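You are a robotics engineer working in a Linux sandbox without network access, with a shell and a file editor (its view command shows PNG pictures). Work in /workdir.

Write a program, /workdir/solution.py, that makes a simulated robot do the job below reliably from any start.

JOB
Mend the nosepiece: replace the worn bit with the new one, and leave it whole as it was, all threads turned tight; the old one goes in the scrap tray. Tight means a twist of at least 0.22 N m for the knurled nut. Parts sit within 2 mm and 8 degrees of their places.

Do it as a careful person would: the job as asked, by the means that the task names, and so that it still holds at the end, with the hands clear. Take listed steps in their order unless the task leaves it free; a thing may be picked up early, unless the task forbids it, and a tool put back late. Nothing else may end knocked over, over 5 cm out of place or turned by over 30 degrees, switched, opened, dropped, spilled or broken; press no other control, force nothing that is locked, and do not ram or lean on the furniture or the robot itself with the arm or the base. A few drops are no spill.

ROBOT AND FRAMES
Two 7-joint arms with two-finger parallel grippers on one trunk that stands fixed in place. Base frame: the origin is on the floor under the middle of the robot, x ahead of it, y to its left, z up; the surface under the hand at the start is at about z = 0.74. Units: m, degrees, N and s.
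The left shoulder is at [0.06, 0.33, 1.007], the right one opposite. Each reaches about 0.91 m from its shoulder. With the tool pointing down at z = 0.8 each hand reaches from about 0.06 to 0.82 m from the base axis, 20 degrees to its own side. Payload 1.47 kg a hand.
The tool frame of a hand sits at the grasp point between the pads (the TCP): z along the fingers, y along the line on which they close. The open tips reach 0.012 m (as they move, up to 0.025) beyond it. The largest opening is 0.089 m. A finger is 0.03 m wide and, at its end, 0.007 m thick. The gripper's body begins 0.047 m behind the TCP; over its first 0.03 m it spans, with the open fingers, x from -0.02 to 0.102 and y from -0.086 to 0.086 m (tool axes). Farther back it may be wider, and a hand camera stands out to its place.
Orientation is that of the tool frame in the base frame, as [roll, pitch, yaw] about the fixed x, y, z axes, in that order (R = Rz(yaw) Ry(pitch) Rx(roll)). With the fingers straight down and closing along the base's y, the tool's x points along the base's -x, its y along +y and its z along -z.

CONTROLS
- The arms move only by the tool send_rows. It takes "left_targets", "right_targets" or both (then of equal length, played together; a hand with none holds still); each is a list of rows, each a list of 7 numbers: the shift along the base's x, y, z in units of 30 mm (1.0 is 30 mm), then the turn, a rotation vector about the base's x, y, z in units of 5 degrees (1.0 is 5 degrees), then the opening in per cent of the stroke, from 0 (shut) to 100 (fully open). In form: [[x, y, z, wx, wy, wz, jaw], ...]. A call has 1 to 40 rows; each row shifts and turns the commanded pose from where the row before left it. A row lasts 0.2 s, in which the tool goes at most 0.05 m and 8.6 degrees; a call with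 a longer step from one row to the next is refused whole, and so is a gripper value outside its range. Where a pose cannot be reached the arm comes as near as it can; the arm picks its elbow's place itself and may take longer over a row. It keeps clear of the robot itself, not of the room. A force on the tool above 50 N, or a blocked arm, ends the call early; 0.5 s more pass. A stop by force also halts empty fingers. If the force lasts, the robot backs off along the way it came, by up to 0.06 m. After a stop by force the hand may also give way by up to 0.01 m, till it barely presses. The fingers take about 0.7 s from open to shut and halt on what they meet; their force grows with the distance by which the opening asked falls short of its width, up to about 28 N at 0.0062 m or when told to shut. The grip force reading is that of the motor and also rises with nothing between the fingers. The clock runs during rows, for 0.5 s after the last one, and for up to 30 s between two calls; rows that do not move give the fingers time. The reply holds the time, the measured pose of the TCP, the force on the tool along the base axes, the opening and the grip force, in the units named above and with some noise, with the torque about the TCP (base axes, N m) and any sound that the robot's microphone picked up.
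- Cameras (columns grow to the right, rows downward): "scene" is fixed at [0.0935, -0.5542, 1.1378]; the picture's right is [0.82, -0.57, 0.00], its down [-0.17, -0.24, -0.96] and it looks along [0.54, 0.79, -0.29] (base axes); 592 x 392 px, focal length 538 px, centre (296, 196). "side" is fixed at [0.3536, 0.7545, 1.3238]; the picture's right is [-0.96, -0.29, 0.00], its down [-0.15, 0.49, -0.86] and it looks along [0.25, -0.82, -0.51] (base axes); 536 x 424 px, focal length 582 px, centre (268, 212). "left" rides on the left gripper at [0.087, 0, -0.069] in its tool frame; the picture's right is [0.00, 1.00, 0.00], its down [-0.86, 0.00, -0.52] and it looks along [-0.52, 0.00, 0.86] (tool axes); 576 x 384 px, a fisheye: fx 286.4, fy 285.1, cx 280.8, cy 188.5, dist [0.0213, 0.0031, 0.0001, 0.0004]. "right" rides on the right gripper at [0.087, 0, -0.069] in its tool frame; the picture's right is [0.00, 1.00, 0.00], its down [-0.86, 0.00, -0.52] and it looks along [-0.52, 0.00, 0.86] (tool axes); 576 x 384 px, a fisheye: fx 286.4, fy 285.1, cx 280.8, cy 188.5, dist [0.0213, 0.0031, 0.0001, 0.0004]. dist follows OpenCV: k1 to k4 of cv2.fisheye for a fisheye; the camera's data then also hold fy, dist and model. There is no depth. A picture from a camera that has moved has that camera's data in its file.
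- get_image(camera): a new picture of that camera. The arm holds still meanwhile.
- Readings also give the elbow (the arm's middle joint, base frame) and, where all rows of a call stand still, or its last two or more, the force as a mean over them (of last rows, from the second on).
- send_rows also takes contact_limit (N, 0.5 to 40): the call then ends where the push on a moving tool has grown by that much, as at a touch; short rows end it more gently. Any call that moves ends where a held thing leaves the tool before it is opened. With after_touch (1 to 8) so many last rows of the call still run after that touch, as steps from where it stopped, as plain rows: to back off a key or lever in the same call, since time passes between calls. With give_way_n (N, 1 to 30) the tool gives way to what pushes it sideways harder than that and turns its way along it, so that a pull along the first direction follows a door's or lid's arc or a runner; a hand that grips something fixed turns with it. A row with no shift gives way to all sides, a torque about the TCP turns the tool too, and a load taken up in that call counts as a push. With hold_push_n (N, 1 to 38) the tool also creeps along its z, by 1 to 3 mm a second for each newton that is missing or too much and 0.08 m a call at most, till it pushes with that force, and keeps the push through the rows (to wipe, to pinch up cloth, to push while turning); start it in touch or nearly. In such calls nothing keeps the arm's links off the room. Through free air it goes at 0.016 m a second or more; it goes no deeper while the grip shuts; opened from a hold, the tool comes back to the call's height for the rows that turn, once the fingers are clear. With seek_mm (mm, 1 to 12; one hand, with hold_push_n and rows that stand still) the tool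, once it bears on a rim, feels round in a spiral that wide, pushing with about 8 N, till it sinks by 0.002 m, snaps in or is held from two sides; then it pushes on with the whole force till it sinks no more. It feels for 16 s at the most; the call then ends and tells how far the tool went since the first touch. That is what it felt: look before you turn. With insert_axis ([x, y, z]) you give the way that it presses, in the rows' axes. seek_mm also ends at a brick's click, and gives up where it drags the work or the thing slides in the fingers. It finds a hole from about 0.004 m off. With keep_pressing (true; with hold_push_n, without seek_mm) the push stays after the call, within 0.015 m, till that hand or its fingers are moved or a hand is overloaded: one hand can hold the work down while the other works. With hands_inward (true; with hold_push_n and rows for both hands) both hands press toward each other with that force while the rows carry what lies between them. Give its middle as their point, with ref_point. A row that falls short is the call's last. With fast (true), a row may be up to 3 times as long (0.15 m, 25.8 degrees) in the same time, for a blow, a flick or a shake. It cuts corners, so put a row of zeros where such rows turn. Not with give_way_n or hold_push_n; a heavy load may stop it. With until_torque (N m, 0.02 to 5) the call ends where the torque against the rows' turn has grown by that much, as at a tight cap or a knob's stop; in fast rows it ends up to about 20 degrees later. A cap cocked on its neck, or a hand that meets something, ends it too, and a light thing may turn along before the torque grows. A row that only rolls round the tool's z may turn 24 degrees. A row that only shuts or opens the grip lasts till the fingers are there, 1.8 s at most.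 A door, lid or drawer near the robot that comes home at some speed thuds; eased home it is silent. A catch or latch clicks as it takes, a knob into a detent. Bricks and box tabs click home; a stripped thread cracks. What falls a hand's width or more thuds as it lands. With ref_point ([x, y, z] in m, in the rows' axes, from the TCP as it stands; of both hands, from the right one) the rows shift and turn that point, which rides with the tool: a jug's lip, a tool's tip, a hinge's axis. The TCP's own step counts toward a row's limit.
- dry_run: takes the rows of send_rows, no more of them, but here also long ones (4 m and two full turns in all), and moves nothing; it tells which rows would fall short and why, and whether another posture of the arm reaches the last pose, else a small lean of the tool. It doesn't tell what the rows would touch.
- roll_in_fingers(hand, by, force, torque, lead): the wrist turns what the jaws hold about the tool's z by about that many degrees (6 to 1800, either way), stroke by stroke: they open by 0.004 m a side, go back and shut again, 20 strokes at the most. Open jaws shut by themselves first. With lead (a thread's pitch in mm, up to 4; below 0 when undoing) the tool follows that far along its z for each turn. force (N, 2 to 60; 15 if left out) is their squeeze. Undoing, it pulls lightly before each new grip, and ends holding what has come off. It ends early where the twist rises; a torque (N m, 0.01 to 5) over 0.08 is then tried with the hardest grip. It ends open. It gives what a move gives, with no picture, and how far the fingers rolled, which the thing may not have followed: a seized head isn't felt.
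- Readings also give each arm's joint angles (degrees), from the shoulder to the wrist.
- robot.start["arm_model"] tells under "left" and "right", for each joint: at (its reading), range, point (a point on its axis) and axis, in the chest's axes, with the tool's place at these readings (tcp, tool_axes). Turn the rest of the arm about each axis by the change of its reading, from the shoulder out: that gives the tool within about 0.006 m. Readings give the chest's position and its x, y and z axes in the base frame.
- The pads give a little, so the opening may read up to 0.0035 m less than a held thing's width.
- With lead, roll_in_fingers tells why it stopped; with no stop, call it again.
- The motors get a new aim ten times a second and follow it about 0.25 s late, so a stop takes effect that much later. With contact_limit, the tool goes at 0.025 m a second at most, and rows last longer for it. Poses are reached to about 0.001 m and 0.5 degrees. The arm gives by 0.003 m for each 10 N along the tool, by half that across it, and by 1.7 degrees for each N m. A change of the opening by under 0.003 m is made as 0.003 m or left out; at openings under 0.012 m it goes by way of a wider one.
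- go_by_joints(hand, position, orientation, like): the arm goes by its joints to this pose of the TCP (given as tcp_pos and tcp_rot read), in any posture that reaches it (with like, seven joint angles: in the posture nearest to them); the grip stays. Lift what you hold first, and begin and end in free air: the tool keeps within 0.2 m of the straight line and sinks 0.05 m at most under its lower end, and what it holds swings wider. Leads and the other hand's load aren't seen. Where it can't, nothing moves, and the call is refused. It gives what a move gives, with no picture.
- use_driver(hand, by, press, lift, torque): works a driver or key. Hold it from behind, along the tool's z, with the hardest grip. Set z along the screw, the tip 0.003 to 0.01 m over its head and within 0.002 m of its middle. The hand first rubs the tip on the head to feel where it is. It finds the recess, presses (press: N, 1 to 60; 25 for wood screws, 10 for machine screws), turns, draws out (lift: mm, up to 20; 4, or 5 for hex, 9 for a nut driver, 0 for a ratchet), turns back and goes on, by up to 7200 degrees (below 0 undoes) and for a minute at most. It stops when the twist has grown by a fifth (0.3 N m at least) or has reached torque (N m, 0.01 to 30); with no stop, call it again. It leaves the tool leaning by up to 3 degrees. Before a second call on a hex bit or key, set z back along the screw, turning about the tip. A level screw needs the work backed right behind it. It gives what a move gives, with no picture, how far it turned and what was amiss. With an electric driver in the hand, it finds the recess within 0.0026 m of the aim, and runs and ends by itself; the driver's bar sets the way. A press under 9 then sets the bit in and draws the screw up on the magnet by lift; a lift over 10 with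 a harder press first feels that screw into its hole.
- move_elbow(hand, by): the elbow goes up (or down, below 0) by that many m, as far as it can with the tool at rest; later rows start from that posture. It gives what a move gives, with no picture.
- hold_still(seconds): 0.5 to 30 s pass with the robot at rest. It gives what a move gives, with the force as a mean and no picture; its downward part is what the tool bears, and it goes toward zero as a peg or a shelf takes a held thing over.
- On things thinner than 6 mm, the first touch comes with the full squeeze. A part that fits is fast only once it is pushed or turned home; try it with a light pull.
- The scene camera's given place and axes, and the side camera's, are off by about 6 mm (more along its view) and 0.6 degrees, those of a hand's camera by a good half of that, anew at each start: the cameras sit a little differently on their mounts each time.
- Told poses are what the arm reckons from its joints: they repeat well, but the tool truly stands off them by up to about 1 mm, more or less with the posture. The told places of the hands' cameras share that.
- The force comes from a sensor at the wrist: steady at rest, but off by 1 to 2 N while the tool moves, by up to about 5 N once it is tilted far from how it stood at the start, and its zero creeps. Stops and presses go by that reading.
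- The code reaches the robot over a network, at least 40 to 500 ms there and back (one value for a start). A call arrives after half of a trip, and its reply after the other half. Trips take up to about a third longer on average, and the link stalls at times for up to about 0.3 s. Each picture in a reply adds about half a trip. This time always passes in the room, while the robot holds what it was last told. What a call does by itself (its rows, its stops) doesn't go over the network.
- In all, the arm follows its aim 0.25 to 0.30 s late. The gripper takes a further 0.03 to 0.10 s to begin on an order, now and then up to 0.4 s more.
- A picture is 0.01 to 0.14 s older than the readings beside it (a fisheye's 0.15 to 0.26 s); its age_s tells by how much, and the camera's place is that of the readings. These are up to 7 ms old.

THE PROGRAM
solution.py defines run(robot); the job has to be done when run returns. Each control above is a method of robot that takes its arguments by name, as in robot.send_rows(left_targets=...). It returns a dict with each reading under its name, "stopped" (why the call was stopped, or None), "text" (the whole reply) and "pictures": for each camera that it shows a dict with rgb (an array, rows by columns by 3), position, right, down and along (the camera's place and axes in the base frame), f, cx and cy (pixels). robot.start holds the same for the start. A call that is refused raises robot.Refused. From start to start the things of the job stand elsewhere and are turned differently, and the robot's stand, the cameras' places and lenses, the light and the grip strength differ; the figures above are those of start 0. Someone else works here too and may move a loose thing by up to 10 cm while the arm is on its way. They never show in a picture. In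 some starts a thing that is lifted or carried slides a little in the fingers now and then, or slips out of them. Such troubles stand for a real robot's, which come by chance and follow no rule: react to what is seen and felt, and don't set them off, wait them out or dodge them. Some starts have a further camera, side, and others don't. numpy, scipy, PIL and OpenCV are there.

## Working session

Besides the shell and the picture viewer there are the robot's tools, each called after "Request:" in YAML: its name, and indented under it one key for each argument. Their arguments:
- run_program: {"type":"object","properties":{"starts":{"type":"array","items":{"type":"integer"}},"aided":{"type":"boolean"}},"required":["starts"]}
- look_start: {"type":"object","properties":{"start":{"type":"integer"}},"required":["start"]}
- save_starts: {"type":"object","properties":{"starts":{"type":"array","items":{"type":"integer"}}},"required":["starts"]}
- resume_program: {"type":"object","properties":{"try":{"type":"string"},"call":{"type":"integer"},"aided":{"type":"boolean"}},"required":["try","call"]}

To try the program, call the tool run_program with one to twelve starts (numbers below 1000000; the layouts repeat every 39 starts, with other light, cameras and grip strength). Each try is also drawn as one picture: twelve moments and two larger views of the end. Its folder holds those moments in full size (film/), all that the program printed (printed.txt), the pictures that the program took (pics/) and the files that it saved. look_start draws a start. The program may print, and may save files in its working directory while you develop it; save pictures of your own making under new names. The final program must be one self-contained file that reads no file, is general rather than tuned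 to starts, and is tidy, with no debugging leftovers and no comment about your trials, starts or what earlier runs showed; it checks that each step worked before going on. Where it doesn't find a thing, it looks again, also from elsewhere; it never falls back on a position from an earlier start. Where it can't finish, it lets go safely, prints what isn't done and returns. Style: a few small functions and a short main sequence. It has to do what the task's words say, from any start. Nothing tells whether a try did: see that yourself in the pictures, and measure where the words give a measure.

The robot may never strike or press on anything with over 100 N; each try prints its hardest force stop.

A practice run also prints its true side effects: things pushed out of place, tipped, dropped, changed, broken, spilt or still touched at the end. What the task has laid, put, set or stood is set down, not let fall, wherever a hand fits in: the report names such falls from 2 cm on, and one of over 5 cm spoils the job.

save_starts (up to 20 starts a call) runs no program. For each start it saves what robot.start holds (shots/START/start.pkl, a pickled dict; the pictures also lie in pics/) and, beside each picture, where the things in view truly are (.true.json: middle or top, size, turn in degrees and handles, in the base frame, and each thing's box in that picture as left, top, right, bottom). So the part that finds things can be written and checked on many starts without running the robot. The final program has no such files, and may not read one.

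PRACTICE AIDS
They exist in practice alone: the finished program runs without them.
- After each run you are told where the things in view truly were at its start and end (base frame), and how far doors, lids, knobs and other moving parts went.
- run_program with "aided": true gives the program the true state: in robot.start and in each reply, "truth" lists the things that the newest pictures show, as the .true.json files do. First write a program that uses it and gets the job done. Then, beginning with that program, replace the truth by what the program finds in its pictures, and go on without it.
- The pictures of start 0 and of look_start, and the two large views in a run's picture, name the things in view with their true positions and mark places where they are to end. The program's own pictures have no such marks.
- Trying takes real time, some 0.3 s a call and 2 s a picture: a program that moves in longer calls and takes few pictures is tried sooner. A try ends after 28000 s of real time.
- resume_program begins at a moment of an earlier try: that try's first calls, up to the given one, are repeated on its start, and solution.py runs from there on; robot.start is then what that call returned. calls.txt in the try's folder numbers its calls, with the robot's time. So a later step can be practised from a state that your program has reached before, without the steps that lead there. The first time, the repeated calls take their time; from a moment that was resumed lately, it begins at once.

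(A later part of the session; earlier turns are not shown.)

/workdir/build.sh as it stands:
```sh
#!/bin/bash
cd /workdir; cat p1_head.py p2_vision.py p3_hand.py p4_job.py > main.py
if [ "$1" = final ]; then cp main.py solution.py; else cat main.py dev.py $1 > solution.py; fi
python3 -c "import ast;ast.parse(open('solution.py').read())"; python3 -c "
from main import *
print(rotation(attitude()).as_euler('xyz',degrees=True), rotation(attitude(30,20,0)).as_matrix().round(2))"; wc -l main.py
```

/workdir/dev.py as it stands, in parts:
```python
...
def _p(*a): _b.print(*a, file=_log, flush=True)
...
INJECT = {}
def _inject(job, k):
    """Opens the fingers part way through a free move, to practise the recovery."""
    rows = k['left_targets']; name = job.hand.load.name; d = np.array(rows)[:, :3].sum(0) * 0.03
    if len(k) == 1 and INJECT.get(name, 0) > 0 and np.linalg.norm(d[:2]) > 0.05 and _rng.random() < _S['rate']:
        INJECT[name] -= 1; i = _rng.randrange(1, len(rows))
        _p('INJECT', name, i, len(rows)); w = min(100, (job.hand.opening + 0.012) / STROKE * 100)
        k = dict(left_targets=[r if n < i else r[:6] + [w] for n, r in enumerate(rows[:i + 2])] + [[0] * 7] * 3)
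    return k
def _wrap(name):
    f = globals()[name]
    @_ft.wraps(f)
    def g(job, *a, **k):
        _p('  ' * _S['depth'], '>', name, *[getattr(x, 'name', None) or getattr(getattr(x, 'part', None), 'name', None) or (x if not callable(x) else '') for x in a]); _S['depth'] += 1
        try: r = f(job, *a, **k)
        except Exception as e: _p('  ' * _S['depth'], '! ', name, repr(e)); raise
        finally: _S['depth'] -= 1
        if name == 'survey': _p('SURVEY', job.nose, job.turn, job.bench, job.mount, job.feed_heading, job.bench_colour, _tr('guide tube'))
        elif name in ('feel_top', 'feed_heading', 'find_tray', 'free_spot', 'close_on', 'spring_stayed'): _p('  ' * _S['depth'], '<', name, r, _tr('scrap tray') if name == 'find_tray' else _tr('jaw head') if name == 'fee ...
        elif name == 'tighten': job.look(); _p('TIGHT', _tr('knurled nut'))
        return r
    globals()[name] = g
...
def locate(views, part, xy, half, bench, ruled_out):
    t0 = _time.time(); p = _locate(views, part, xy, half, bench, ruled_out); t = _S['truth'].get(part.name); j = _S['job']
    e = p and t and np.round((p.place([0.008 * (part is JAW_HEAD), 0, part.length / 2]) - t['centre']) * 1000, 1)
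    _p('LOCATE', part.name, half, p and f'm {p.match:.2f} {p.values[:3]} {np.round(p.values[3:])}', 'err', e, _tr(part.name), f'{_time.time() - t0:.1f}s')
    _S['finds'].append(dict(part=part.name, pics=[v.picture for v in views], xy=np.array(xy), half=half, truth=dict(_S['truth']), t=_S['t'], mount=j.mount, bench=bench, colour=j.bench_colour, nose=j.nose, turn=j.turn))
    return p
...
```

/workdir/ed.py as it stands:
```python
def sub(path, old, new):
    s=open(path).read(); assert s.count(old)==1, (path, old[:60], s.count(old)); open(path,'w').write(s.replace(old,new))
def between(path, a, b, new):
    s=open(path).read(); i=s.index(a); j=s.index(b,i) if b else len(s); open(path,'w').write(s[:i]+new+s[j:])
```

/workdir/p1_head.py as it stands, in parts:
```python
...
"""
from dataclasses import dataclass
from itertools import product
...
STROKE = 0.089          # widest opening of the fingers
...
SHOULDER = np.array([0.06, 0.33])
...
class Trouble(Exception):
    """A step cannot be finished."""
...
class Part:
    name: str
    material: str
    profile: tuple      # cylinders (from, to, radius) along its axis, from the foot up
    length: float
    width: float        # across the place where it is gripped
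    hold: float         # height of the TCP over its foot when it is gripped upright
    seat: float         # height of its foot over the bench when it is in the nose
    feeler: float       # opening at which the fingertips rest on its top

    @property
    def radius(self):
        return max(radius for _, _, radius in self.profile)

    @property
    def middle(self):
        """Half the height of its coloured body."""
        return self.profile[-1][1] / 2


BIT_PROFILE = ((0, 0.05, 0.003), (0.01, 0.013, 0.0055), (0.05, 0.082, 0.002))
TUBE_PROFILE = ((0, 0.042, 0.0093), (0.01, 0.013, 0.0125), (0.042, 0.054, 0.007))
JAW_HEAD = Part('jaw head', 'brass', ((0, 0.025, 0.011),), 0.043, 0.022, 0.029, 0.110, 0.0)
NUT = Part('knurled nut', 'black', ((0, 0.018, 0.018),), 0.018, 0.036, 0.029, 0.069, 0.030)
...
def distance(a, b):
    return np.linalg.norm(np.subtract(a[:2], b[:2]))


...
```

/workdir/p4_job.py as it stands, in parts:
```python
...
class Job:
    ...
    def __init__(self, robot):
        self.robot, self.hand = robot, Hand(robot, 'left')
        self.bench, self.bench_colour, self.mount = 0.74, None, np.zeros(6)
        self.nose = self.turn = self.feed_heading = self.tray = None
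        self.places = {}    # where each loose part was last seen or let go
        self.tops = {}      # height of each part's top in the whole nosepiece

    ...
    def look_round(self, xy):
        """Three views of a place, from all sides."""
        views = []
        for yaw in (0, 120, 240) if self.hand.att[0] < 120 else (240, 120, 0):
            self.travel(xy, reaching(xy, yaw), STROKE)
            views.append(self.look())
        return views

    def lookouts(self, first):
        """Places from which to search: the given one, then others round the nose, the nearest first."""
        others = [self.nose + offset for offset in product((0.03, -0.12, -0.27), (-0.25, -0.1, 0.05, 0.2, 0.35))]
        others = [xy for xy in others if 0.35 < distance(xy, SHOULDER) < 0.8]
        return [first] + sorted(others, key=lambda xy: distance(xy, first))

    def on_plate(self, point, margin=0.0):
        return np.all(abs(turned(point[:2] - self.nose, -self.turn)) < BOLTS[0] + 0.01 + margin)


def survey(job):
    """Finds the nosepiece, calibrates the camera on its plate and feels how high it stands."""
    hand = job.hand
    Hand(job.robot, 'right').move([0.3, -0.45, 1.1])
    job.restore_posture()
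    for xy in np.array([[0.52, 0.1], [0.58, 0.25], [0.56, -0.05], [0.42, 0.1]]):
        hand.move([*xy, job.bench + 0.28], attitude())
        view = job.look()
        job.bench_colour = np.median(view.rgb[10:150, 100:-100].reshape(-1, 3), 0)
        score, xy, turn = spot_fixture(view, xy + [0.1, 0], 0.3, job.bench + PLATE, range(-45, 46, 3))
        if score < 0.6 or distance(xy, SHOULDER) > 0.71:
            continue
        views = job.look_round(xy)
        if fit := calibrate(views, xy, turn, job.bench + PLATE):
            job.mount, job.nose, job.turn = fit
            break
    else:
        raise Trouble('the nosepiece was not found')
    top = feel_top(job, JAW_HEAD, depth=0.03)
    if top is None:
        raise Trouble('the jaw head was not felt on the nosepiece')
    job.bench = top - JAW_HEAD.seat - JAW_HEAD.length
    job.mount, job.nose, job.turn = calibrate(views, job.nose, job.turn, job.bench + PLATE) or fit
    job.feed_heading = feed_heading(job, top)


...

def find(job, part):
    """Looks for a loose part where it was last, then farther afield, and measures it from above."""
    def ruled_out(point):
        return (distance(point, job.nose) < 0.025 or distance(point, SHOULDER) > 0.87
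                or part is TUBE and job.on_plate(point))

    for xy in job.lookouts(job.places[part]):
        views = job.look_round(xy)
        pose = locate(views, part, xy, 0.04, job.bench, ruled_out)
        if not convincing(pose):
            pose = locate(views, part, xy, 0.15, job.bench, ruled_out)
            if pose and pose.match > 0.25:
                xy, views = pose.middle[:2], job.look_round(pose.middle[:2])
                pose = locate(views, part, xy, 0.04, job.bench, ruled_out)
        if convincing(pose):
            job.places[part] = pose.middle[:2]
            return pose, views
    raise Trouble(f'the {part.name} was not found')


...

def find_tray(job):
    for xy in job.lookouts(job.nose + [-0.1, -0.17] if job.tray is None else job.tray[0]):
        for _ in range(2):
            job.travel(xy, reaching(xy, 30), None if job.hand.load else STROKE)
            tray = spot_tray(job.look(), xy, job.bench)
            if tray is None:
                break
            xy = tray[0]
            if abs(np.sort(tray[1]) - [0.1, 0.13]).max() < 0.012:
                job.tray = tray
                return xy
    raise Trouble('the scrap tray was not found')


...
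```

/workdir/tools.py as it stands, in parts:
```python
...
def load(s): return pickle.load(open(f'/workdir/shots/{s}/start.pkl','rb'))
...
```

View /workdir/v/plans.png

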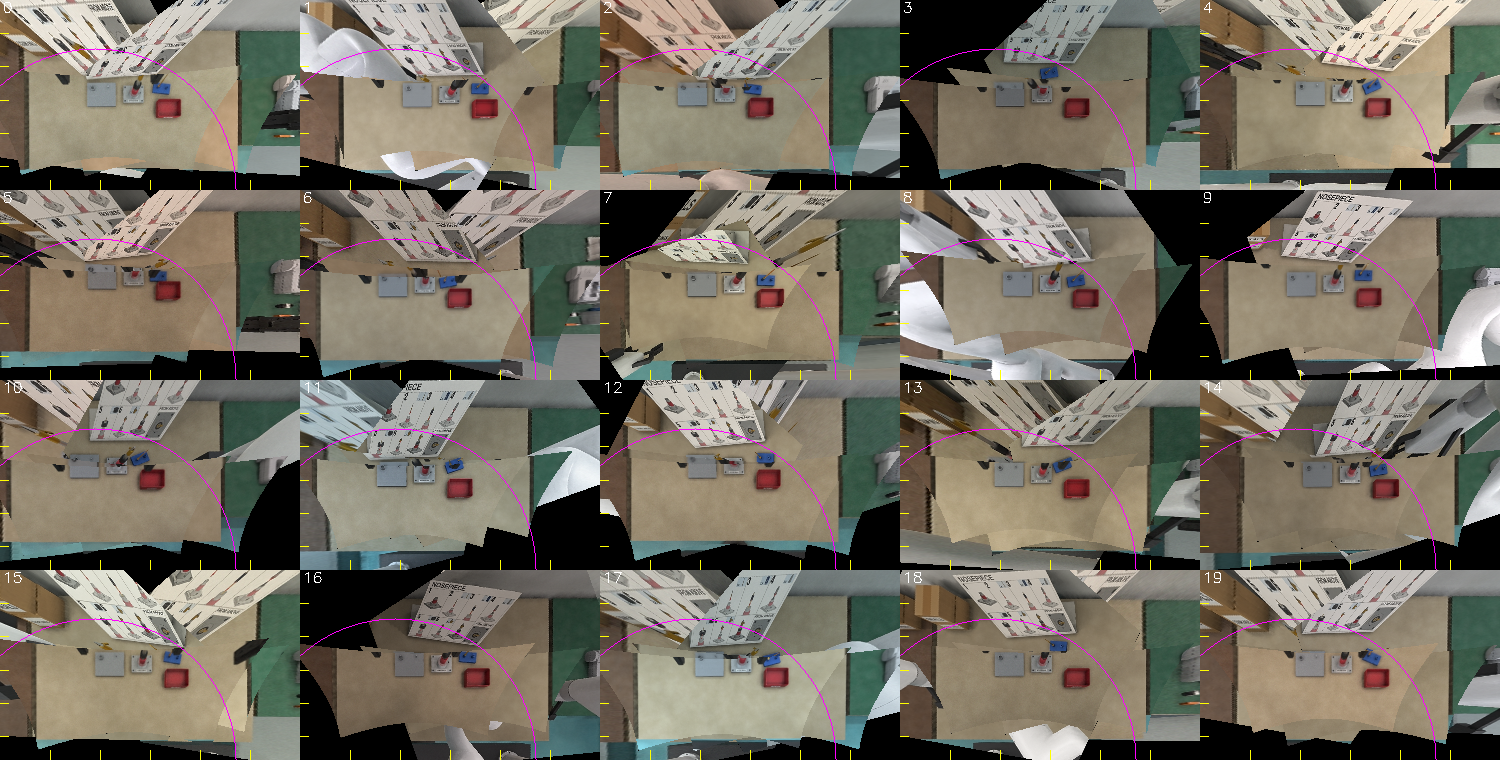

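```bash
cd /workdir && grep -h "LOCATE worn" runs/031*/log.txt | cut -c1-110; python3 - <<'EOF'
from ed import *
sub('p1_head.py','''    feeler: float       # opening at which the fingertips rest on its top
''','''    feeler: float       # opening at which the fingertips rest on its top
    match: float        # a silhouette that fits better than this is taken for the part
''')
between('p1_head.py','JAW_HEAD = Part','\n\n# ----','''JAW_HEAD = Part('jaw head', 'brass', ((0, 0.025, 0.011),), 0.043, 0.022, 0.029, 0.110, 0.0, 0.52)
NUT = Part('knurled nut', 'black', ((0, 0.018, 0.018),), 0.018, 0.036, 0.029, 0.069, 0.030, 0.66)
TUBE = Part('guide tube', 'steel', TUBE_PROFILE, 0.054, 0.0187, 0.043, 0.068, 0.009, 0.57)
SPRING = Part('return spring', 'blue', ((0, 0.022, 0.006),), 0.022, 0.012, 0.0365, 0.069, 0.009, 0.6)
WORN_BIT = Part('worn bit', 'dark', BIT_PROFILE, 0.082, 0.006, 0.050, 0.056, 0.0, 0.35)
NEW_BIT = Part('new bit', 'brass', BIT_PROFILE, 0.082, 0.006, 0.050, 0.056, 0.0, 0.42)
''')
sub('p4_job.py','''product((0.03, -0.12, -0.27), (-0.25, -0.1, 0.05, 0.2, 0.35))]
        others = [xy for xy in others if 0.35 < distance(xy, SHOULDER) < 0.8]''','''product((0.02, -0.16, -0.33), np.linspace(-0.44, 0.44, 5))]
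        others = [xy for xy in others if 0.24 < distance(xy, SHOULDER) < 0.8]''')
sub('p4_job.py','''        self.tops = {} ''','''        self.decoys = []    # places where something only looked like a part
        self.tops = {} ''')
between('p4_job.py','def find(job','def find_tray','''def sightings(job, part):
    """Searches from where a loose part was last, then farther afield. Yields its likely poses with their views."""
    seen = list(job.decoys)

    def ruled_out(point):
        return (distance(point, job.nose) < 0.025 or distance(point, SHOULDER) > 0.87
                or part is TUBE and job.on_plate(point) or any(distance(point, xy) < 0.015 for xy in seen))

    for xy in job.lookouts(job.places[part]):
        with suppress(OutOfReach):
            overview = job.look_round(xy)
            for half in (0.04, 0.2, 0.2):
                pose, views = locate(overview, part, xy, half, job.bench, ruled_out), overview
                if pose and pose.match > 0.6 * part.match and distance(pose.middle, xy) > 0.04:
                    spot, views = pose.middle, job.look_round(pose.middle)
                    pose = locate(views, part, spot, 0.04, job.bench, ruled_out)
                    seen.append(spot)
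                if pose:
                    seen.append(pose.middle)
                    yield pose, views


def find(job, part):
    """The pose of a loose part and the views of it; a doubtful sighting is taken last, and only once."""
    doubtful = []
    for pose, views in sightings(job, part):
        if pose.match > part.match:
            break
        doubtful.append((pose, views))
    else:
        pose, views = max(doubtful, key=lambda sighting: sighting[0].match, default=(None, None))
        if pose is None or pose.match < 0.7 * part.match:
            raise Trouble(f'the {part.name} was not found')
        job.decoys.append(pose.middle)
    job.places[part] = pose.middle[:2]
    return pose, views


''')
sub('p1_head.py','from dataclasses','from contextlib import suppress\nfrom dataclasses')
sub('p4_job.py','[0.3, -0.45, 1.1]','[0.25, -0.5, 1.15]')
between('dev.py','def _inject','def _wrap','''def _inject(job, k):
    """Opens the fingers part way through a move, to practise the recovery."""
    rows = k['left_targets']; name = job.hand.load.name; d = np.array(rows)[:, :3].sum(0) * 0.03
    if 'hold_push_n' in k or len(rows) < 3 or INJECT.get(name, 0) <= 0 or np.linalg.norm(d) < 0.02: return k
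    if _rng.random() < _S['rate'] * np.linalg.norm(d * [1.5, 1.5, 1]):
        i = _rng.randrange(1, len(rows))
        if 'contact_limit' in k: i = _rng.randrange(1, len(rows) // 2 + 1)
        INJECT[name] -= 1; w = min(100, (job.hand.opening + 0.008) / STROKE * 100)
        _p('INJECT', name, i, len(rows), np.round(job.hand.pos + d * i / len(rows) - [*job.nose, 0], 3))
        more = rows[i:i + 3]
        k = dict(left_targets=rows[:i] + [r[:6] + [w] for r in more] + [[0] * 6 + [w]] * 2 + [[0] * 7] * 4)
    return k
''')
EOF
cat > s_all.py <<'EOF'

def SETUP():
    INJECT.update({n: 2 for n in _NAMES}); _S['rate'] = 0.9
EOF
./build.sh s_all.py
```

```text
LOCATE worn bit 0.04 m 0.37 [0.5924 0.0054 0.7478] [480.  94.   0.] err [ 0.4 -0.6 -0.2] worn bit [0.592, 0.00
LOCATE worn bit 0.04 m 0.58 [ 0.5424 -0.0406  0.7478] [480.  93.   0.] err [ 0.4  2.4 -0.2] worn bit [0.542, -
LOCATE worn bit 0.04 m 0.54 [ 0.5923 -0.0971  0.7455] [119.  95.   0.] err [-1.7  0.9 -2.5] worn bit [0.594, -
LOCATE worn bit 0.04 m 0.41 [ 0.54   -0.1375  0.7477] [120.  96.   0.] err [-3.   4.5 -0.3] worn bit [0.543, -
LOCATE worn bit 0.04 m 0.55 [ 0.5389 -0.1925  0.7485] [480.  93.   0.] err [-1.1  0.5  0.5] worn bit [0.54, -0
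LOCATE worn bit 0.04 m 0.56 [ 0.5382 -0.1516  0.7481] [117.  90.   0.] err [ 1.2 -3.6  0.1] worn bit [0.537, -
LOCATE worn bit 0.04 m 0.51 [ 0.5391 -0.195   0.7472] [119.  93.   0.] err [ 1.1  0.  -0.8] worn bit [0.538, -
LOCATE worn bit 0.04 m 0.50 [ 0.5398 -0.0887  0.7474] [120.  94.   0.] err [-2.2  4.3 -0.6] worn bit [0.542, -
[1.80000000e+02 1.27222187e-14 1.80000000e+02] [[-0.81 -0.47  0.34]
 [-0.5   0.87  0.  ]
 [-0.3  -0.17 -0.94]]
1050 main.py
```

Request:
run_program:
  starts: [0,1,6,7,10,11]
  aided: true

```text
start 0: the program ran to its end; ended at 763 s after 400 calls; force stops 0; side effects: nose bit worn was dropped, not set down; picture: runs/032_start0/film.png
truly, at the start (base frame, m): new bit middle [0.672, -0.038, 0.789], turned -97.0 degrees; guide tube middle [0.633, 0.105, 0.835], turned -90.0 degrees; knurled nut middle [0.633, 0.105, 0.814], turned -90.0 degrees; jaw head middle [0.641, 0.105, 0.872], turned -90.0 degrees; scrap tray top [0.543, -0.095, 0.744], turned -90.0 degrees; scrap tray middle [0.543, -0.095, 0.754], turned -90.0 degrees
truly, at the end (base frame, m): new bit middle [0.672, -0.038, 0.789], turned -97.0 degrees; return spring middle [0.524, 0.106, 0.751], turned -67.0 degrees; guide tube middle [0.504, 0.244, 0.767], turned -97.0 degrees; knurled nut middle [0.503, 0.174, 0.749], turned -97.0 degrees; jaw head middle [0.511, 0.314, 0.761], turned -89.0 degrees; worn bit middle [0.616, 0.008, 0.744], turned -66.0 degrees; scrap tray top [0.543, -0.095, 0.744], turned -90.0 degrees; kitting board middle [0.633, 0.295, 0.748], turned -90.0 degrees; leaflet middle [0.841, 0.182, 0.873], turned -85.0 degrees; scrap tray middle [0.543, -0.095, 0.754], turned -90.0 degrees; kitting board middle [0.669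, -0.063, 0.749], turned -97.0 degrees
Trying again: the return spring slipped.
Trying again: the return spring slipped.
Trying again: the worn bit slipped.
Stopped: the worn bit could not be put in its place. Not done: lay the worn bit in the scrap tray; put on the new bit; put on the return spring; put on the guide tube; put on the knurled nut; tighten the nut; put on the jaw head.

start 1: the program ran to its end; ended at 797 s after 413 calls; force stops 0; side effects: nose bit worn was dropped, not set down; picture: runs/032_start1/film.png
truly, at the start (base frame, m): new bit middle [0.671, -0.155, 0.789], turned -91.0 degrees; guide tube middle [0.633, 0.005, 0.835], turned -90.0 degrees; knurled nut middle [0.633, 0.005, 0.814], turned -90.0 degrees; jaw head middle [0.641, 0.005, 0.872], turned -90.0 degrees; scrap tray top [0.543, -0.195, 0.744], turned -90.0 degrees; scrap tray middle [0.543, -0.195, 0.754], turned -90.0 degrees; kitting board middle [0.633, 0.195, 0.748], turned -90.0 degrees; kitting board middle [0.67, -0.18, 0.749], turned -91.0 degrees
truly, at the end (base frame, m): new bit middle [0.671, -0.155, 0.789], turned -91.0 degrees; return spring middle [0.503, 0.005, 0.751], turned -84.0 degrees; guide tube middle [0.503, 0.146, 0.767], turned -90.0 degrees; knurled nut middle [0.499, 0.073, 0.749], turned -99.0 degrees; jaw head middle [0.468, 0.218, 0.759], turned -94.0 degrees; worn bit middle [0.54, -0.173, 0.748], turned -83.0 degrees; scrap tray top [0.543, -0.195, 0.744], turned -90.0 degrees; kitting board middle [0.633, 0.195, 0.748], turned -90.0 degrees
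Trying again: the jaw head slipped.
Trying again: the knurled nut slipped.
Trying again: the return spring slipped.
Trying again: the worn bit slipped.
Trying again: the arm does not reach its pose.
Trying again: the arm does not reach its pose.
Trying again: the arm does not reach its pose.
Trying again: the arm does not reach its pose.
Trying again: the arm does not reach its pose.
Stopped: the worn bit could not be put in its place. Not done: lay the worn bit in the scrap tray; put on the new bit; put on the return spring; put on the guide tube; put on the knurled nut; tighten the nut; put on the jaw head.

start 6: the program ran to its end; ended at 825 s after 422 calls; force stops 0; side effects: none; picture: runs/032_start6/film.png
truly, at the start (base frame, m): new bit middle [0.646, 0.041, 0.789], turned -80.0 degrees; guide tube middle [0.633, 0.155, 0.835], turned -90.0 degrees; knurled nut middle [0.633, 0.155, 0.814], turned -90.0 degrees; jaw head middle [0.641, 0.155, 0.872], turned -90.0 degrees; scrap tray top [0.543, -0.045, 0.744], turned -90.0 degrees; scrap tray middle [0.543, -0.045, 0.754], turned -90.0 degrees
truly, at the end (base frame, m): new bit middle [0.633, 0.154, 0.837], turned -70.0 degrees; return spring middle [0.633, 0.154, 0.82], turned -89.0 degrees; guide tube middle [0.544, 0.297, 0.753], turned -87.0 degrees; knurled nut middle [0.503, 0.224, 0.749], turned -91.0 degrees; jaw head middle [0.51, 0.363, 0.761], turned -89.0 degrees; worn bit middle [0.543, -0.044, 0.748], turned 29.0 degrees; scrap tray top [0.543, -0.045, 0.744], turned -90.0 degrees; kitting board middle [0.633, 0.345, 0.748], turned -90.0 degrees; scrap tray middle [0.543, -0.045, 0.754], turned -90.0 degrees; kitting board middle [0.65, 0.016, 0.749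], turned -79.0 degrees
Trying again: the jaw head slipped.
Trying again: the guide tube slipped.
Trying again: the guide tube slipped.
Stopped: the guide tube could not be picked up. Not done: put on the guide tube; put on the knurled nut; tighten the nut; put on the jaw head.

start 7: the program ran to its end; ended at 926 s after 503 calls; force stops 0; side effects: nose nut was dropped, not set down; nose jaws was dropped, not set down; nose guide was dropped, not set down; picture: runs/032_start7/film.png
truly, at the start (base frame, m): new bit middle [0.658, -0.058, 0.789], turned -93.0 degrees; guide tube middle [0.633, 0.105, 0.835], turned -90.0 degrees; knurled nut middle [0.633, 0.105, 0.814], turned -90.0 degrees; jaw head middle [0.641, 0.105, 0.872], turned -90.0 degrees; scrap tray top [0.543, -0.095, 0.744], turned -90.0 degrees; kitting board middle [0.633, 0.295, 0.748], turned -90.0 degrees; scrap tray middle [0.543, -0.095, 0.754], turned -90.0 degrees
truly, at the end (base frame, m): new bit middle [0.633, 0.105, 0.837], turned -83.0 degrees; return spring middle [0.633, 0.105, 0.82], turned -110.0 degrees; guide tube middle [0.537, 0.231, 0.751], turned -146.0 degrees; knurled nut middle [0.546, 0.134, 0.758], turned 84.0 degrees; jaw head middle [0.592, 0.179, 0.761], turned -101.0 degrees; worn bit middle [0.538, -0.093, 0.748], turned 30.0 degrees; scrap tray top [0.543, -0.095, 0.744], turned -90.0 degrees; kitting board middle [0.633, 0.295, 0.748], turned -90.0 degrees; scrap tray middle [0.543, -0.095, 0.754], turned -90.0 degrees; leaflet middle [0.865, 0.214, 0.873], turned -93.0 degrees; kitting board middle [0.656, -0.083, 0.749], turned -93.0 degrees
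Trying again: the jaw head slipped.
Trying again: the knurled nut slipped.
Trying again: the knurled nut slipped.
Trying again: the guide tube slipped.
Trying again: the return spring slipped.
Trying again: the worn bit slipped.
Trying again: the return spring slipped.
Stopped: the guide tube could not be picked up. Not done: put on the guide tube; put on the knurled nut; tighten the nut; put on the jaw head.

start 10: the program ran to its end; ended at 1208 s after 559 calls; force stops 0; side effects: nose bit worn was dropped, not set down; nose jaws was dropped, not set down; nose guide was dropped, not set down; picture: runs/032_start10/film.png
truly, at the start (base frame, m): new bit middle [0.72, 0.086, 0.789], turned -68.0 degrees; guide tube middle [0.683, 0.205, 0.835], turned -90.0 degrees; knurled nut middle [0.683, 0.205, 0.814], turned -90.0 degrees; jaw head middle [0.691, 0.205, 0.872], turned -90.0 degrees; scrap tray top [0.593, 0.005, 0.744], turned -90.0 degrees; scrap tray middle [0.593, 0.005, 0.754], turned -90.0 degrees
truly, at the end (base frame, m): new bit middle [0.683, 0.205, 0.837], turned -58.0 degrees; guide tube middle [0.683, 0.205, 0.835], turned 65.0 degrees; knurled nut middle [0.683, 0.205, 0.814], turned -101.0 degrees; jaw head middle [0.691, 0.205, 0.871], turned -90.0 degrees; worn bit middle [0.597, 0.006, 0.748], turned 28.0 degrees; scrap tray top [0.593, 0.005, 0.744], turned -90.0 degrees; kitting board middle [0.683, 0.395, 0.748], turned -90.0 degrees; scrap tray middle [0.593, 0.005, 0.754], turned -90.0 degrees; kitting board middle [0.729, 0.063, 0.749], turned -68.0 degrees
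Trying again: the jaw head slipped.
Trying again: the guide tube slipped.
Trying again: the worn bit slipped.
Trying again: the return spring slipped.
The nut is tightened with 0.36 N m.
Trying again: the jaw head slipped.
The nosepiece is mended and the worn bit lies in the scrap tray.

start 11: the program ran to its end; ended at 1244 s after 660 calls; force stops 0; side effects: none; picture: runs/032_start11/film.png
truly, at the start (base frame, m): new bit middle [0.676, 0.002, 0.789], turned -72.0 degrees; guide tube middle [0.633, 0.155, 0.835], turned -90.0 degrees; knurled nut middle [0.633, 0.155, 0.814], turned -90.0 degrees; jaw head middle [0.641, 0.155, 0.872], turned -90.0 degrees; scrap tray top [0.543, -0.045, 0.744], turned -90.0 degrees; scrap tray middle [0.543, -0.045, 0.754], turned -90.0 degrees; kitting board middle [0.684, -0.021, 0.749], turned -72.0 degrees; kitting board middle [0.633, 0.345, 0.748], turned -90.0 degrees
truly, at the end (base frame, m): new bit middle [0.633, 0.155, 0.837], turned -44.0 degrees; guide tube middle [0.633, 0.155, 0.835], turned -139.0 degrees; knurled nut middle [0.633, 0.155, 0.814], turned 79.0 degrees; jaw head middle [0.641, 0.155, 0.871], turned -89.0 degrees; worn bit middle [0.541, -0.043, 0.748], turned 30.0 degrees; scrap tray top [0.543, -0.045, 0.744], turned -90.0 degrees; kitting board middle [0.633, 0.345, 0.748], turned -90.0 degrees; scrap tray middle [0.543, -0.045, 0.754], turned -90.0 degrees; leaflet middle [0.823, 0.289, 0.873], turned -88.0 degrees; kitting board middle [0.684, -0.021, 0.749], turned -72.0 degrees
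Trying again: the knurled nut slipped.
Trying again: the new bit slipped.
Trying again: the return spring slipped.
Trying again: the return spring slipped.
Trying again: the guide tube slipped.
Trying again: the guide tube slipped.
Trying again: the guide tube slipped.
The nut is tightened with 0.40 N m.
Trying again: the jaw head slipped.
The nosepiece is mended and the worn bit lies in the scrap tray.
```

```bash
cd /workdir && ls && ls runs | tail -20 && cat build.sh sm.sh lg.sh s_all.py && wc -l p*.py dev.py
```

```text
build.sh
data2.py
dev.py
e1.py
e2.py
ed.py
exp1.py
kin.py
last.sh
lg.sh
lib0.py
lib1.py
lib2.py
main.py
ov.py
p1_head.py
p2_vision.py
p3_hand.py
p4_job.py
pics
run2.py
runs
s_all.py
shots
show.py
sm.sh
solution.py
start0
t1.py
t10.py
t11.py
t2.py
t3.py
t4.py
t5.py
t6.py
t7.py
t8.py
t9.py
tools.py
v
v1a.py
v2a.py
vis.py
vis1.py
vis2.py
029_start2
029_start4
029_start5
029_start6
029_start7
030_start0
031_start10
031_start11
031_start12
031_start13
031_start14
031_start3
031_start8
031_start9
032_start0
032_start1
032_start10
032_start11
032_start6
032_start7
#!/bin/bash
cd /workdir; cat p1_head.py p2_vision.py p3_hand.py p4_job.py > main.py
if [ "$1" = final ]; then cp main.py solution.py; else cat main.py dev.py $1 > solution.py; fi
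python3 -c "import ast;ast.parse(open('solution.py').read())"; python3 -c "
from main import *
print(rotation(attitude()).as_euler('xyz',degrees=True), rotation(attitude(30,20,0)).as_matrix().round(2))"; wc -l main.py
#!/bin/bash
for d in runs/$1*; do echo "== $d"; grep -E "${2:-^ *(!|SAY|LOCATE|TIGHT|SURVEY|INJECT)}" $d/log.txt | tr -s ' ' | cut -c1-${3:-190}; done
#!/bin/bash
f=$(find /workdir/runs/$1 -name log.txt | head -1); cat $f | sed "s/stopped in row [0-9]* (left hand): //; s/; the commanded pose [^\"']*//; s/the force on the tool changed by as much as was asked/TOUCH/; s/contact_limit/cl/; s/  */ /2g"

def SETUP():
    INJECT.update({n: 2 for n in _NAMES}); _S['rate'] = 0.9
  109 p1_head.py
  259 p2_vision.py
  113 p3_hand.py
  569 p4_job.py
   75 dev.py
 1125 total
```

```bash
cd /workdir && cat p1_head.py p2_vision.py
```

```text
"""Replaces the worn bit of the nosepiece with the left hand, guided by its camera and by touch.

The jaw head, nut, guide tube and spring come off and are stood on the bench; the worn bit goes
into the scrap tray, the new one into the nose, and the parts go back in reverse order.
Lengths are in metres and angles in degrees.
"""
from contextlib import suppress
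from dataclasses import dataclass
from itertools import product

import cv2
import numpy as np
from scipy.optimize import least_squares
from scipy.spatial.transform import Rotation

UP = np.array([0.0, 0.0, 1.0])
STROKE = 0.089          # widest opening of the fingers
FINGER = 0.025          # the nearly shut fingertips reach this far beyond the TCP
SHOULDER = np.array([0.06, 0.33])
POSTURE = [25, 7, 0, 100, 0, 73, -150]     # joint angles with the elbow upright, far from their ends
BOLTS = np.array([[0.04, 0.05], [0.04, -0.05], [-0.04, -0.05], [-0.04, 0.05]])   # from the nose's axis
PLATE = 0.012           # top of the fixture's plate, over the bench
TRAVEL = 0.22           # height of the TCP over the bench at which a load clears the nose
TIP_DIRECTION = -100    # where the fingers point when they are laid level to stand a part up
TIGHT = 0.22            # the least twist that the nut must have, in N m
TRIES = 10


class Trouble(Exception):
    """A step cannot be finished."""


class Slipped(Trouble):
    """The load has left the fingers, or they now hold it elsewhere."""


class OutOfReach(Trouble):
    """The arm does not get to a pose in its present posture."""


@dataclass(frozen=True)
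class Part:
    name: str
    material: str
    profile: tuple      # cylinders (from, to, radius) along its axis, from the foot up
    length: float
    width: float        # across the place where it is gripped
    hold: float         # height of the TCP over its foot when it is gripped upright
    seat: float         # height of its foot over the bench when it is in the nose
    feeler: float       # opening at which the fingertips rest on its top
    match: float        # a silhouette that fits better than this is taken for the part

    @property
    def radius(self):
        return max(radius for _, _, radius in self.profile)

    @property
    def middle(self):
        """Half the height of its coloured body."""
        return self.profile[-1][1] / 2


BIT_PROFILE = ((0, 0.05, 0.003), (0.01, 0.013, 0.0055), (0.05, 0.082, 0.002))
TUBE_PROFILE = ((0, 0.042, 0.0093), (0.01, 0.013, 0.0125), (0.042, 0.054, 0.007))
JAW_HEAD = Part('jaw head', 'brass', ((0, 0.025, 0.011),), 0.043, 0.022, 0.029, 0.110, 0.0, 0.52)
NUT = Part('knurled nut', 'black', ((0, 0.018, 0.018),), 0.018, 0.036, 0.029, 0.069, 0.030, 0.66)
TUBE = Part('guide tube', 'steel', TUBE_PROFILE, 0.054, 0.0187, 0.043, 0.068, 0.009, 0.57)
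SPRING = Part('return spring', 'blue', ((0, 0.022, 0.006),), 0.022, 0.012, 0.0365, 0.069, 0.009, 0.6)
WORN_BIT = Part('worn bit', 'dark', BIT_PROFILE, 0.082, 0.006, 0.050, 0.056, 0.0, 0.35)
NEW_BIT = Part('new bit', 'brass', BIT_PROFILE, 0.082, 0.006, 0.050, 0.056, 0.0, 0.42)


# ---------------------------------------------------------------- geometry

def toward(angle):
    return np.array([np.cos(np.radians(angle)), np.sin(np.radians(angle))])


def bearing(xy):
    return np.degrees(np.arctan2(xy[1], xy[0]))


def turned(xy, angle):
    return np.asarray(xy) @ np.array([toward(angle), toward(angle + 90)])


def wrapped(angle, middle):
    return middle + (angle - middle + 180) % 360 - 180


def distance(a, b):
    return np.linalg.norm(np.subtract(a[:2], b[:2]))


def grid(middle, half, step, z):
    """Level grid of points: rows run along x, columns along y."""
    line = np.arange(-round(half / step), round(half / step) + 1) * step
    x, y = np.meshgrid(middle[0] + line, middle[1] + line, indexing='ij')
    return np.stack([x, y, np.full_like(x, z)], -1)


def blur(image, sigma):
    return cv2.GaussianBlur(image, (0, 0), sigma)


def ramp(value, zero, one):
    return np.clip((value - zero) / (one - zero), 0, 1)


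# ---------------------------------------------------------------- seeing

class View:
    """A picture of the hand's fisheye camera; mount is the camera's shift and turn on its seat."""

    CLEAR_ROWS = 230    # the fingers hide what lies below

    def __init__(self, picture, mount, bench_colour):
        self.picture, self.bench_colour, self.maps = picture, bench_colour, {}
        self.rgb = picture['rgb'].astype(np.float32)
        self.set_mount(mount)

    def set_mount(self, mount):
        axes = np.array([self.picture[k] for k in ('right', 'down', 'along')])
        self.eye = self.picture['position'] + mount[:3] @ axes
        self.axes = axes.T @ Rotation.from_rotvec(mount[3:]).as_matrix()

    def pixels(self, points):
        lens, p = self.picture, (points - self.eye) @ self.axes
        radius = np.hypot(p[..., 0], p[..., 1]) + 1e-9
        angle = np.arctan2(radius, p[..., 2])
        scale = angle * np.polyval([*lens['dist'][::-1], 1], angle ** 2) / radius
        return p[..., :2] * scale[..., None] * [lens['f'], lens['fy']] + [lens['cx'], lens['cy']]

    def sees(self, points):
        u, v = np.moveaxis(self.pixels(points), -1, 0)
        return (v > 0) & (v < self.CLEAR_ROWS) & (abs(u - self.picture['cx']) < 240)

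    def sample(self, image, points):
        return cv2.remap(image, self.pixels(points).astype(np.float32), None, cv2.INTER_LINEAR)

    def shades(self, around=0):
        """Brightness, red over blue and red over green, as logarithms relative to the bench.

        They are those of each pixel, or the median of a square of that many pixels around it.
        """
        rgb = cv2.medianBlur(self.picture['rgb'], around) if around else blur(self.rgb, 0.7)
        r, g, b = np.moveaxis(np.log((rgb + 4.0) / (self.bench_colour + 4)), -1, 0)
        return g, r - b, r - g

    def map_of(self, material):
        """How much each pixel looks like the material, from 0 to 1."""
        if material not in self.maps:
            self.maps[material] = self.likeness(material).astype(np.float32)
        return self.maps[material]

    def likeness(self, material):
        light, warm, red = self.shades()
        light_round, warm_round, red_round = self.shades(61 if material == 'steel' else 21)
        grey = ramp(warm, -0.07, -0.21) * ramp(warm, -0.9, -0.7)
        redness = red / np.maximum(warm, 0.1)
        red_contrast = light + red - light_round - red_round
        if material == 'steel':
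            stands_out = np.maximum(ramp(warm_round, -0.22, -0.14), ramp(light - light_round, 0.05, 0.2))
            return grey * ramp(light, -0.85, -0.6) * stands_out
        if material == 'brass':
            before_blue = ramp(warm_round, -0.6, -0.9) * ramp(warm, -0.7, -0.3) * ramp(red_contrast, 0.2, 0.5)
            return np.maximum(ramp(warm, 0.1, 0.55), before_blue) * ramp(redness, 0.75, 0.55)
        return {'black': np.maximum(grey * ramp(light, -0.25, -0.5), ramp(light, -1.0, -1.3) * ramp(warm, 0.3, 0.1)),
                'blue': ramp(warm, -0.3, -0.55) * cv2.dilate(ramp(warm, -0.65, -0.9), np.ones((7, 7))),
                'dark': ramp(red_contrast, -0.2, -0.45) * ramp(red, 0.5, 0.3),
                'red': ramp(red, 0.3, 0.7) * ramp(redness, 0.6, 0.8),
                'bench': ramp(abs(warm), 0.2, 0.1) * ramp(light, -1.0, -0.7)}[material]


def hull(views, material, points):
    """How much the points look like the material in every view that sees them."""
    seen = np.array([view.sees(points) for view in views])
    like = np.array([view.sample(view.map_of(material), points) for view in views])
    return np.where(seen, like, 1).min(0) * seen.any(0)


def dark_spots(plan, step):
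    """How much darker each place of a plan view is than a ring round it."""
    light = np.log(plan.mean(2) + 8)
    soft = blur(light, 0.001 / step)
    ring = [np.roll(soft, np.round(toward(a) * 0.007 / step).astype(int), (0, 1)) for a in range(0, 360, 30)]
    return np.sort(ring, 0)[2] - blur(light, 0.002 / step)


def spot_fixture(view, middle, half, z, turns):
    """The likeliest place of the plate's four bolts round a red body: score, [x, y] and turn."""
    points = grid(middle, half, 0.001, z)
    spots = cv2.dilate(np.clip(dark_spots(view.sample(view.rgb, points), 0.001), 0, 0.25), np.ones((3, 3)))
    body = blur(view.sample(view.rgb, points + 0.035 * UP), 4) + 8
    red = np.clip(np.log(body[..., 0] / body[..., 1]) - 0.2, 0, 0.3)
    found = []
    for turn in turns:
        shifts = np.round(turned(BOLTS, turn) / 0.001).astype(int)
        score = blur(red + sum(np.roll(spots, -shift, (0, 1)) for shift in shifts), 1)
        found.append((score.max(), points.reshape(-1, 3)[score.argmax(), :2], turn))
    return max(found, key=lambda f: f[0])


def bolt_pixel(view, xy, z):
    """The exact pixel of the bolt near a place, or None where it is hidden."""
    points = grid(xy, 0.016, 0.00025, z)
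    plan = view.sample(view.rgb, points)
    spots = dark_spots(plan, 0.00025)[40:-40, 40:-40]
    middle = points[40:-40, 40:-40].reshape(-1, 3)[spots.argmax()]
    if spots.max() < 0.15 or not view.sees(middle):
        return None
    light = plan.mean(2)
    for _ in range(3):
        off = np.linalg.norm(points - middle, axis=-1)
        dark, bright = np.median(light[off < 0.0035]), np.median(light[(off > 0.006) & (off < 0.0075)])
        weight = (ramp(light, bright * 0.75 + dark * 0.25, bright * 0.25 + dark * 0.75) + 1e-6) * (off < 0.006)
        middle = np.average(points.reshape(-1, 3), 0, weight.ravel())
    return view.pixels(middle)


def calibrate(views, xy, turn, z):
    """Fits the camera's mount and the fixture's place to the bolts: mount, [x, y], turn; or None."""
    marks = []
    for view in views:
        _, seen_at, _ = spot_fixture(view, xy, 0.09, z, [turn])
        marks += [(view, bolt, bolt_pixel(view, seen_at + turned(bolt, turn), z)) for bolt in BOLTS]
    marks = [mark for mark in marks if mark[2] is not None]

    def misfit(v):
        for view in views:
            view.set_mount(v[:6])
        errors = [view.pixels(np.r_[v[6:8] + turned(bolt, v[8]), z]) - pixel for view, bolt, pixel in marks]
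        return np.r_[np.ravel(errors) / 0.4, v[:6] / [0.004, 0.004, 0.007, 0.007, 0.007, 0.007]]

    fit = least_squares(misfit, np.r_[np.zeros(6), xy, turn], loss='cauchy', x_scale=[0.001] * 8 + [0.3])
    good = np.linalg.norm(misfit(fit.x)[:-6].reshape(-1, 2), axis=1) < 2.5
    return (fit.x[:6], fit.x[6:8], fit.x[8]) if good.sum() >= 7 else None


@dataclass
class Pose:
    """Where a part is. Standing, its feed tube points along heading; lying, its top end does."""
    part: Part
    values: np.ndarray  # the middle's x, y, z, then heading, tilt and roll
    match: float = 0.0

    @property
    def middle(self):
        return self.values[:3]

    @property
    def heading(self):
        return self.values[3]

    @property
    def upright(self):
        return self.values[4] < 45

    def place(self, points):
        """From the part's own axes, with the origin at its foot, into the base frame."""
        turn = Rotation.from_euler('ZYZ', self.values[3:], degrees=True).as_matrix()
        return (np.asarray(points) - UP * self.part.middle) @ turn.T + self.middle


def outline(part):
    """The part as convex pieces, each the points of two circles."""
    circle = np.array([[*toward(a), 0] for a in range(0, 360, 20)])
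    pieces = [np.r_[circle * r + low * UP, circle * r + high * UP] for low, high, r in part.profile]
    if part is JAW_HEAD:
        disc = Rotation.from_euler('y', -45, degrees=True).apply(circle * 0.003)
        pieces.append(np.r_[disc + [0.009, 0, 0.022], disc + [0.025, 0, 0.007]])
    return np.array(pieces)


def overlap(view, material, pieces):
    """Intersection over union of the pieces' silhouette with the material in and round it."""
    pixels, like = view.pixels(pieces), view.map_of(material)
    low = np.maximum(pixels.min((0, 1)).astype(int) - 7, 0)
    high = np.minimum(pixels.max((0, 1)).astype(int) + 8, (like.shape[1], view.CLEAR_ROWS))
    like = like[low[1]:high[1], low[0]:high[0]]
    if min(like.shape) < 2:
        return 0.0
    fine = np.zeros(np.multiply(like.shape, 4), np.uint8)
    for piece in pixels:
        cv2.fillConvexPoly(fine, cv2.convexHull(np.round((piece - low) * 4 + 1.5).astype(np.int32)), 255)
    shape = cv2.resize(fine, like.shape[::-1], interpolation=cv2.INTER_AREA) / np.float32(255)
    common = (shape * like).sum()
    return common / (shape.sum() + (like * cv2.dilate(shape, np.ones((13, 13)))).sum() - common + 1e-6)


def refined(views, pose, steps, rounds, floor=0.0):
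    """Moves a pose, in steps that halve from round to round, to where its silhouettes fit best."""
    part, pieces = pose.part, outline(pose.part)
    views = [view for view in views if view.sees(pose.middle)]
    weight = (1 if pose.upright else 0.93) / max(len(views), 1)     # a lying pose has more freedom to fit

    def scored(values):
        shape = Pose(part, values).place(pieces)
        return Pose(part, values, weight * sum(overlap(view, part.material, shape) for view in views))

    def possible(trial):
        return abs(trial.values[4] - 90 * (not pose.upright)) < 20 and trial.middle[2] > floor

    best = scored(pose.values)
    for size, _, move in product(0.5 ** np.arange(rounds), range(2), np.diag(steps)[np.nonzero(steps)]):
        for step in (move * size, -move * size):
            while (trial := scored(best.values + step)).match > best.match + 1e-4 and possible(trial):
                best = trial
    return best


def blobs(views, material, xy, half, bench):
    """Middles and long axes of the patches of a material that the views agree on."""
    for height in (0.006, 0.02, 0.05):
        points = grid(xy, half, 0.0015, bench + height)
        count, labels, stats, _ = cv2.connectedComponentsWithStats(np.uint8(hull(views, material, points) > 0.4))
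        for label in range(1, count):
            if 4 <= stats[label, cv2.CC_STAT_AREA] <= 1300:
                patch = points[labels == label][:, :2]
                yield patch.mean(0), bearing(np.linalg.eigh(np.cov(patch.T))[1][:, 1])


def guesses(part, xy, axis, bench, spacing=45):
    """The ways in which a part may stand or lie at a place."""
    headings = axis + np.arange(0, 360, spacing)
    poses = [(part.middle, heading, 0, 0) for heading in (headings if part is JAW_HEAD else [0])]
    poses += product([part.radius], headings, [90], (-76, 76) if part is JAW_HEAD else [0])
    return [Pose(part, np.array([*xy, bench + 0.002 + z, *angles])) for z, *angles in poses]


def locate(views, part, xy, half, bench, ruled_out):
    """The pose that best explains the views, or None."""
    def improved(pose, rounds):
        heading = 12 if part is JAW_HEAD or not pose.upright else 0
        tilt = 0 if pose.upright else 6
        steps = [0.002, 0.002, 0.003, heading, tilt, 2 * tilt * (part is JAW_HEAD)]
        return refined(views, pose, steps, rounds, bench + (part.middle if pose.upright else part.radius) - 0.004)

    poses = [pose for middle, axis in blobs(views, part.material, xy, half, bench) if not ruled_out(middle)
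             for pose in guesses(part, middle, axis, bench)]
    for rounds, keep in ((0, 24), (1, 5), (3, 1), (4, 1)):
        if len(poses) == 1 and not poses[0].upright:
            poses += [p for p in guesses(part, poses[0].middle[:2], poses[0].heading, bench, 180) if not p.upright]
        poses = [improved(pose, rounds) for pose in poses]
        poses = sorted((p for p in poses if not ruled_out(p.middle)), key=lambda p: -p.match)[:keep]
    return poses[0] if poses else None


def upside_down(views, nut):
    """Whether a standing nut shows its wide bore."""
    def light(radius):
        ring = nut.place([[[*toward(a) * radius, NUT.length] for a in range(0, 360, 15)]])
        return np.median([view.sample(view.rgb, ring) for view in views])
    return light(0.0118) < 0.7 * light(0.0158)


def spot_tray(view, xy, bench):
    """The middle of the largest red patch, the sides of its rectangle and the first side's heading; or None."""
    points = grid(xy, 0.3, 0.002, bench + 0.028)
    red = cv2.morphologyEx(np.uint8(hull([view], 'red', points) > 0.5), cv2.MORPH_CLOSE, np.ones((7, 7)))
    patches = cv2.findContours(red, cv2.RETR_EXTERNAL, cv2.CHAIN_APPROX_SIMPLE)[0]
    patch = max(patches, key=cv2.contourArea, default=None)
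    if patch is None or cv2.contourArea(patch) < 750:
        return None
    middle, sides, heading = cv2.minAreaRect(np.float32(points[patch[:, 0, 1], patch[:, 0, 0], :2]))
    return np.array(middle), np.array(sides), heading
```

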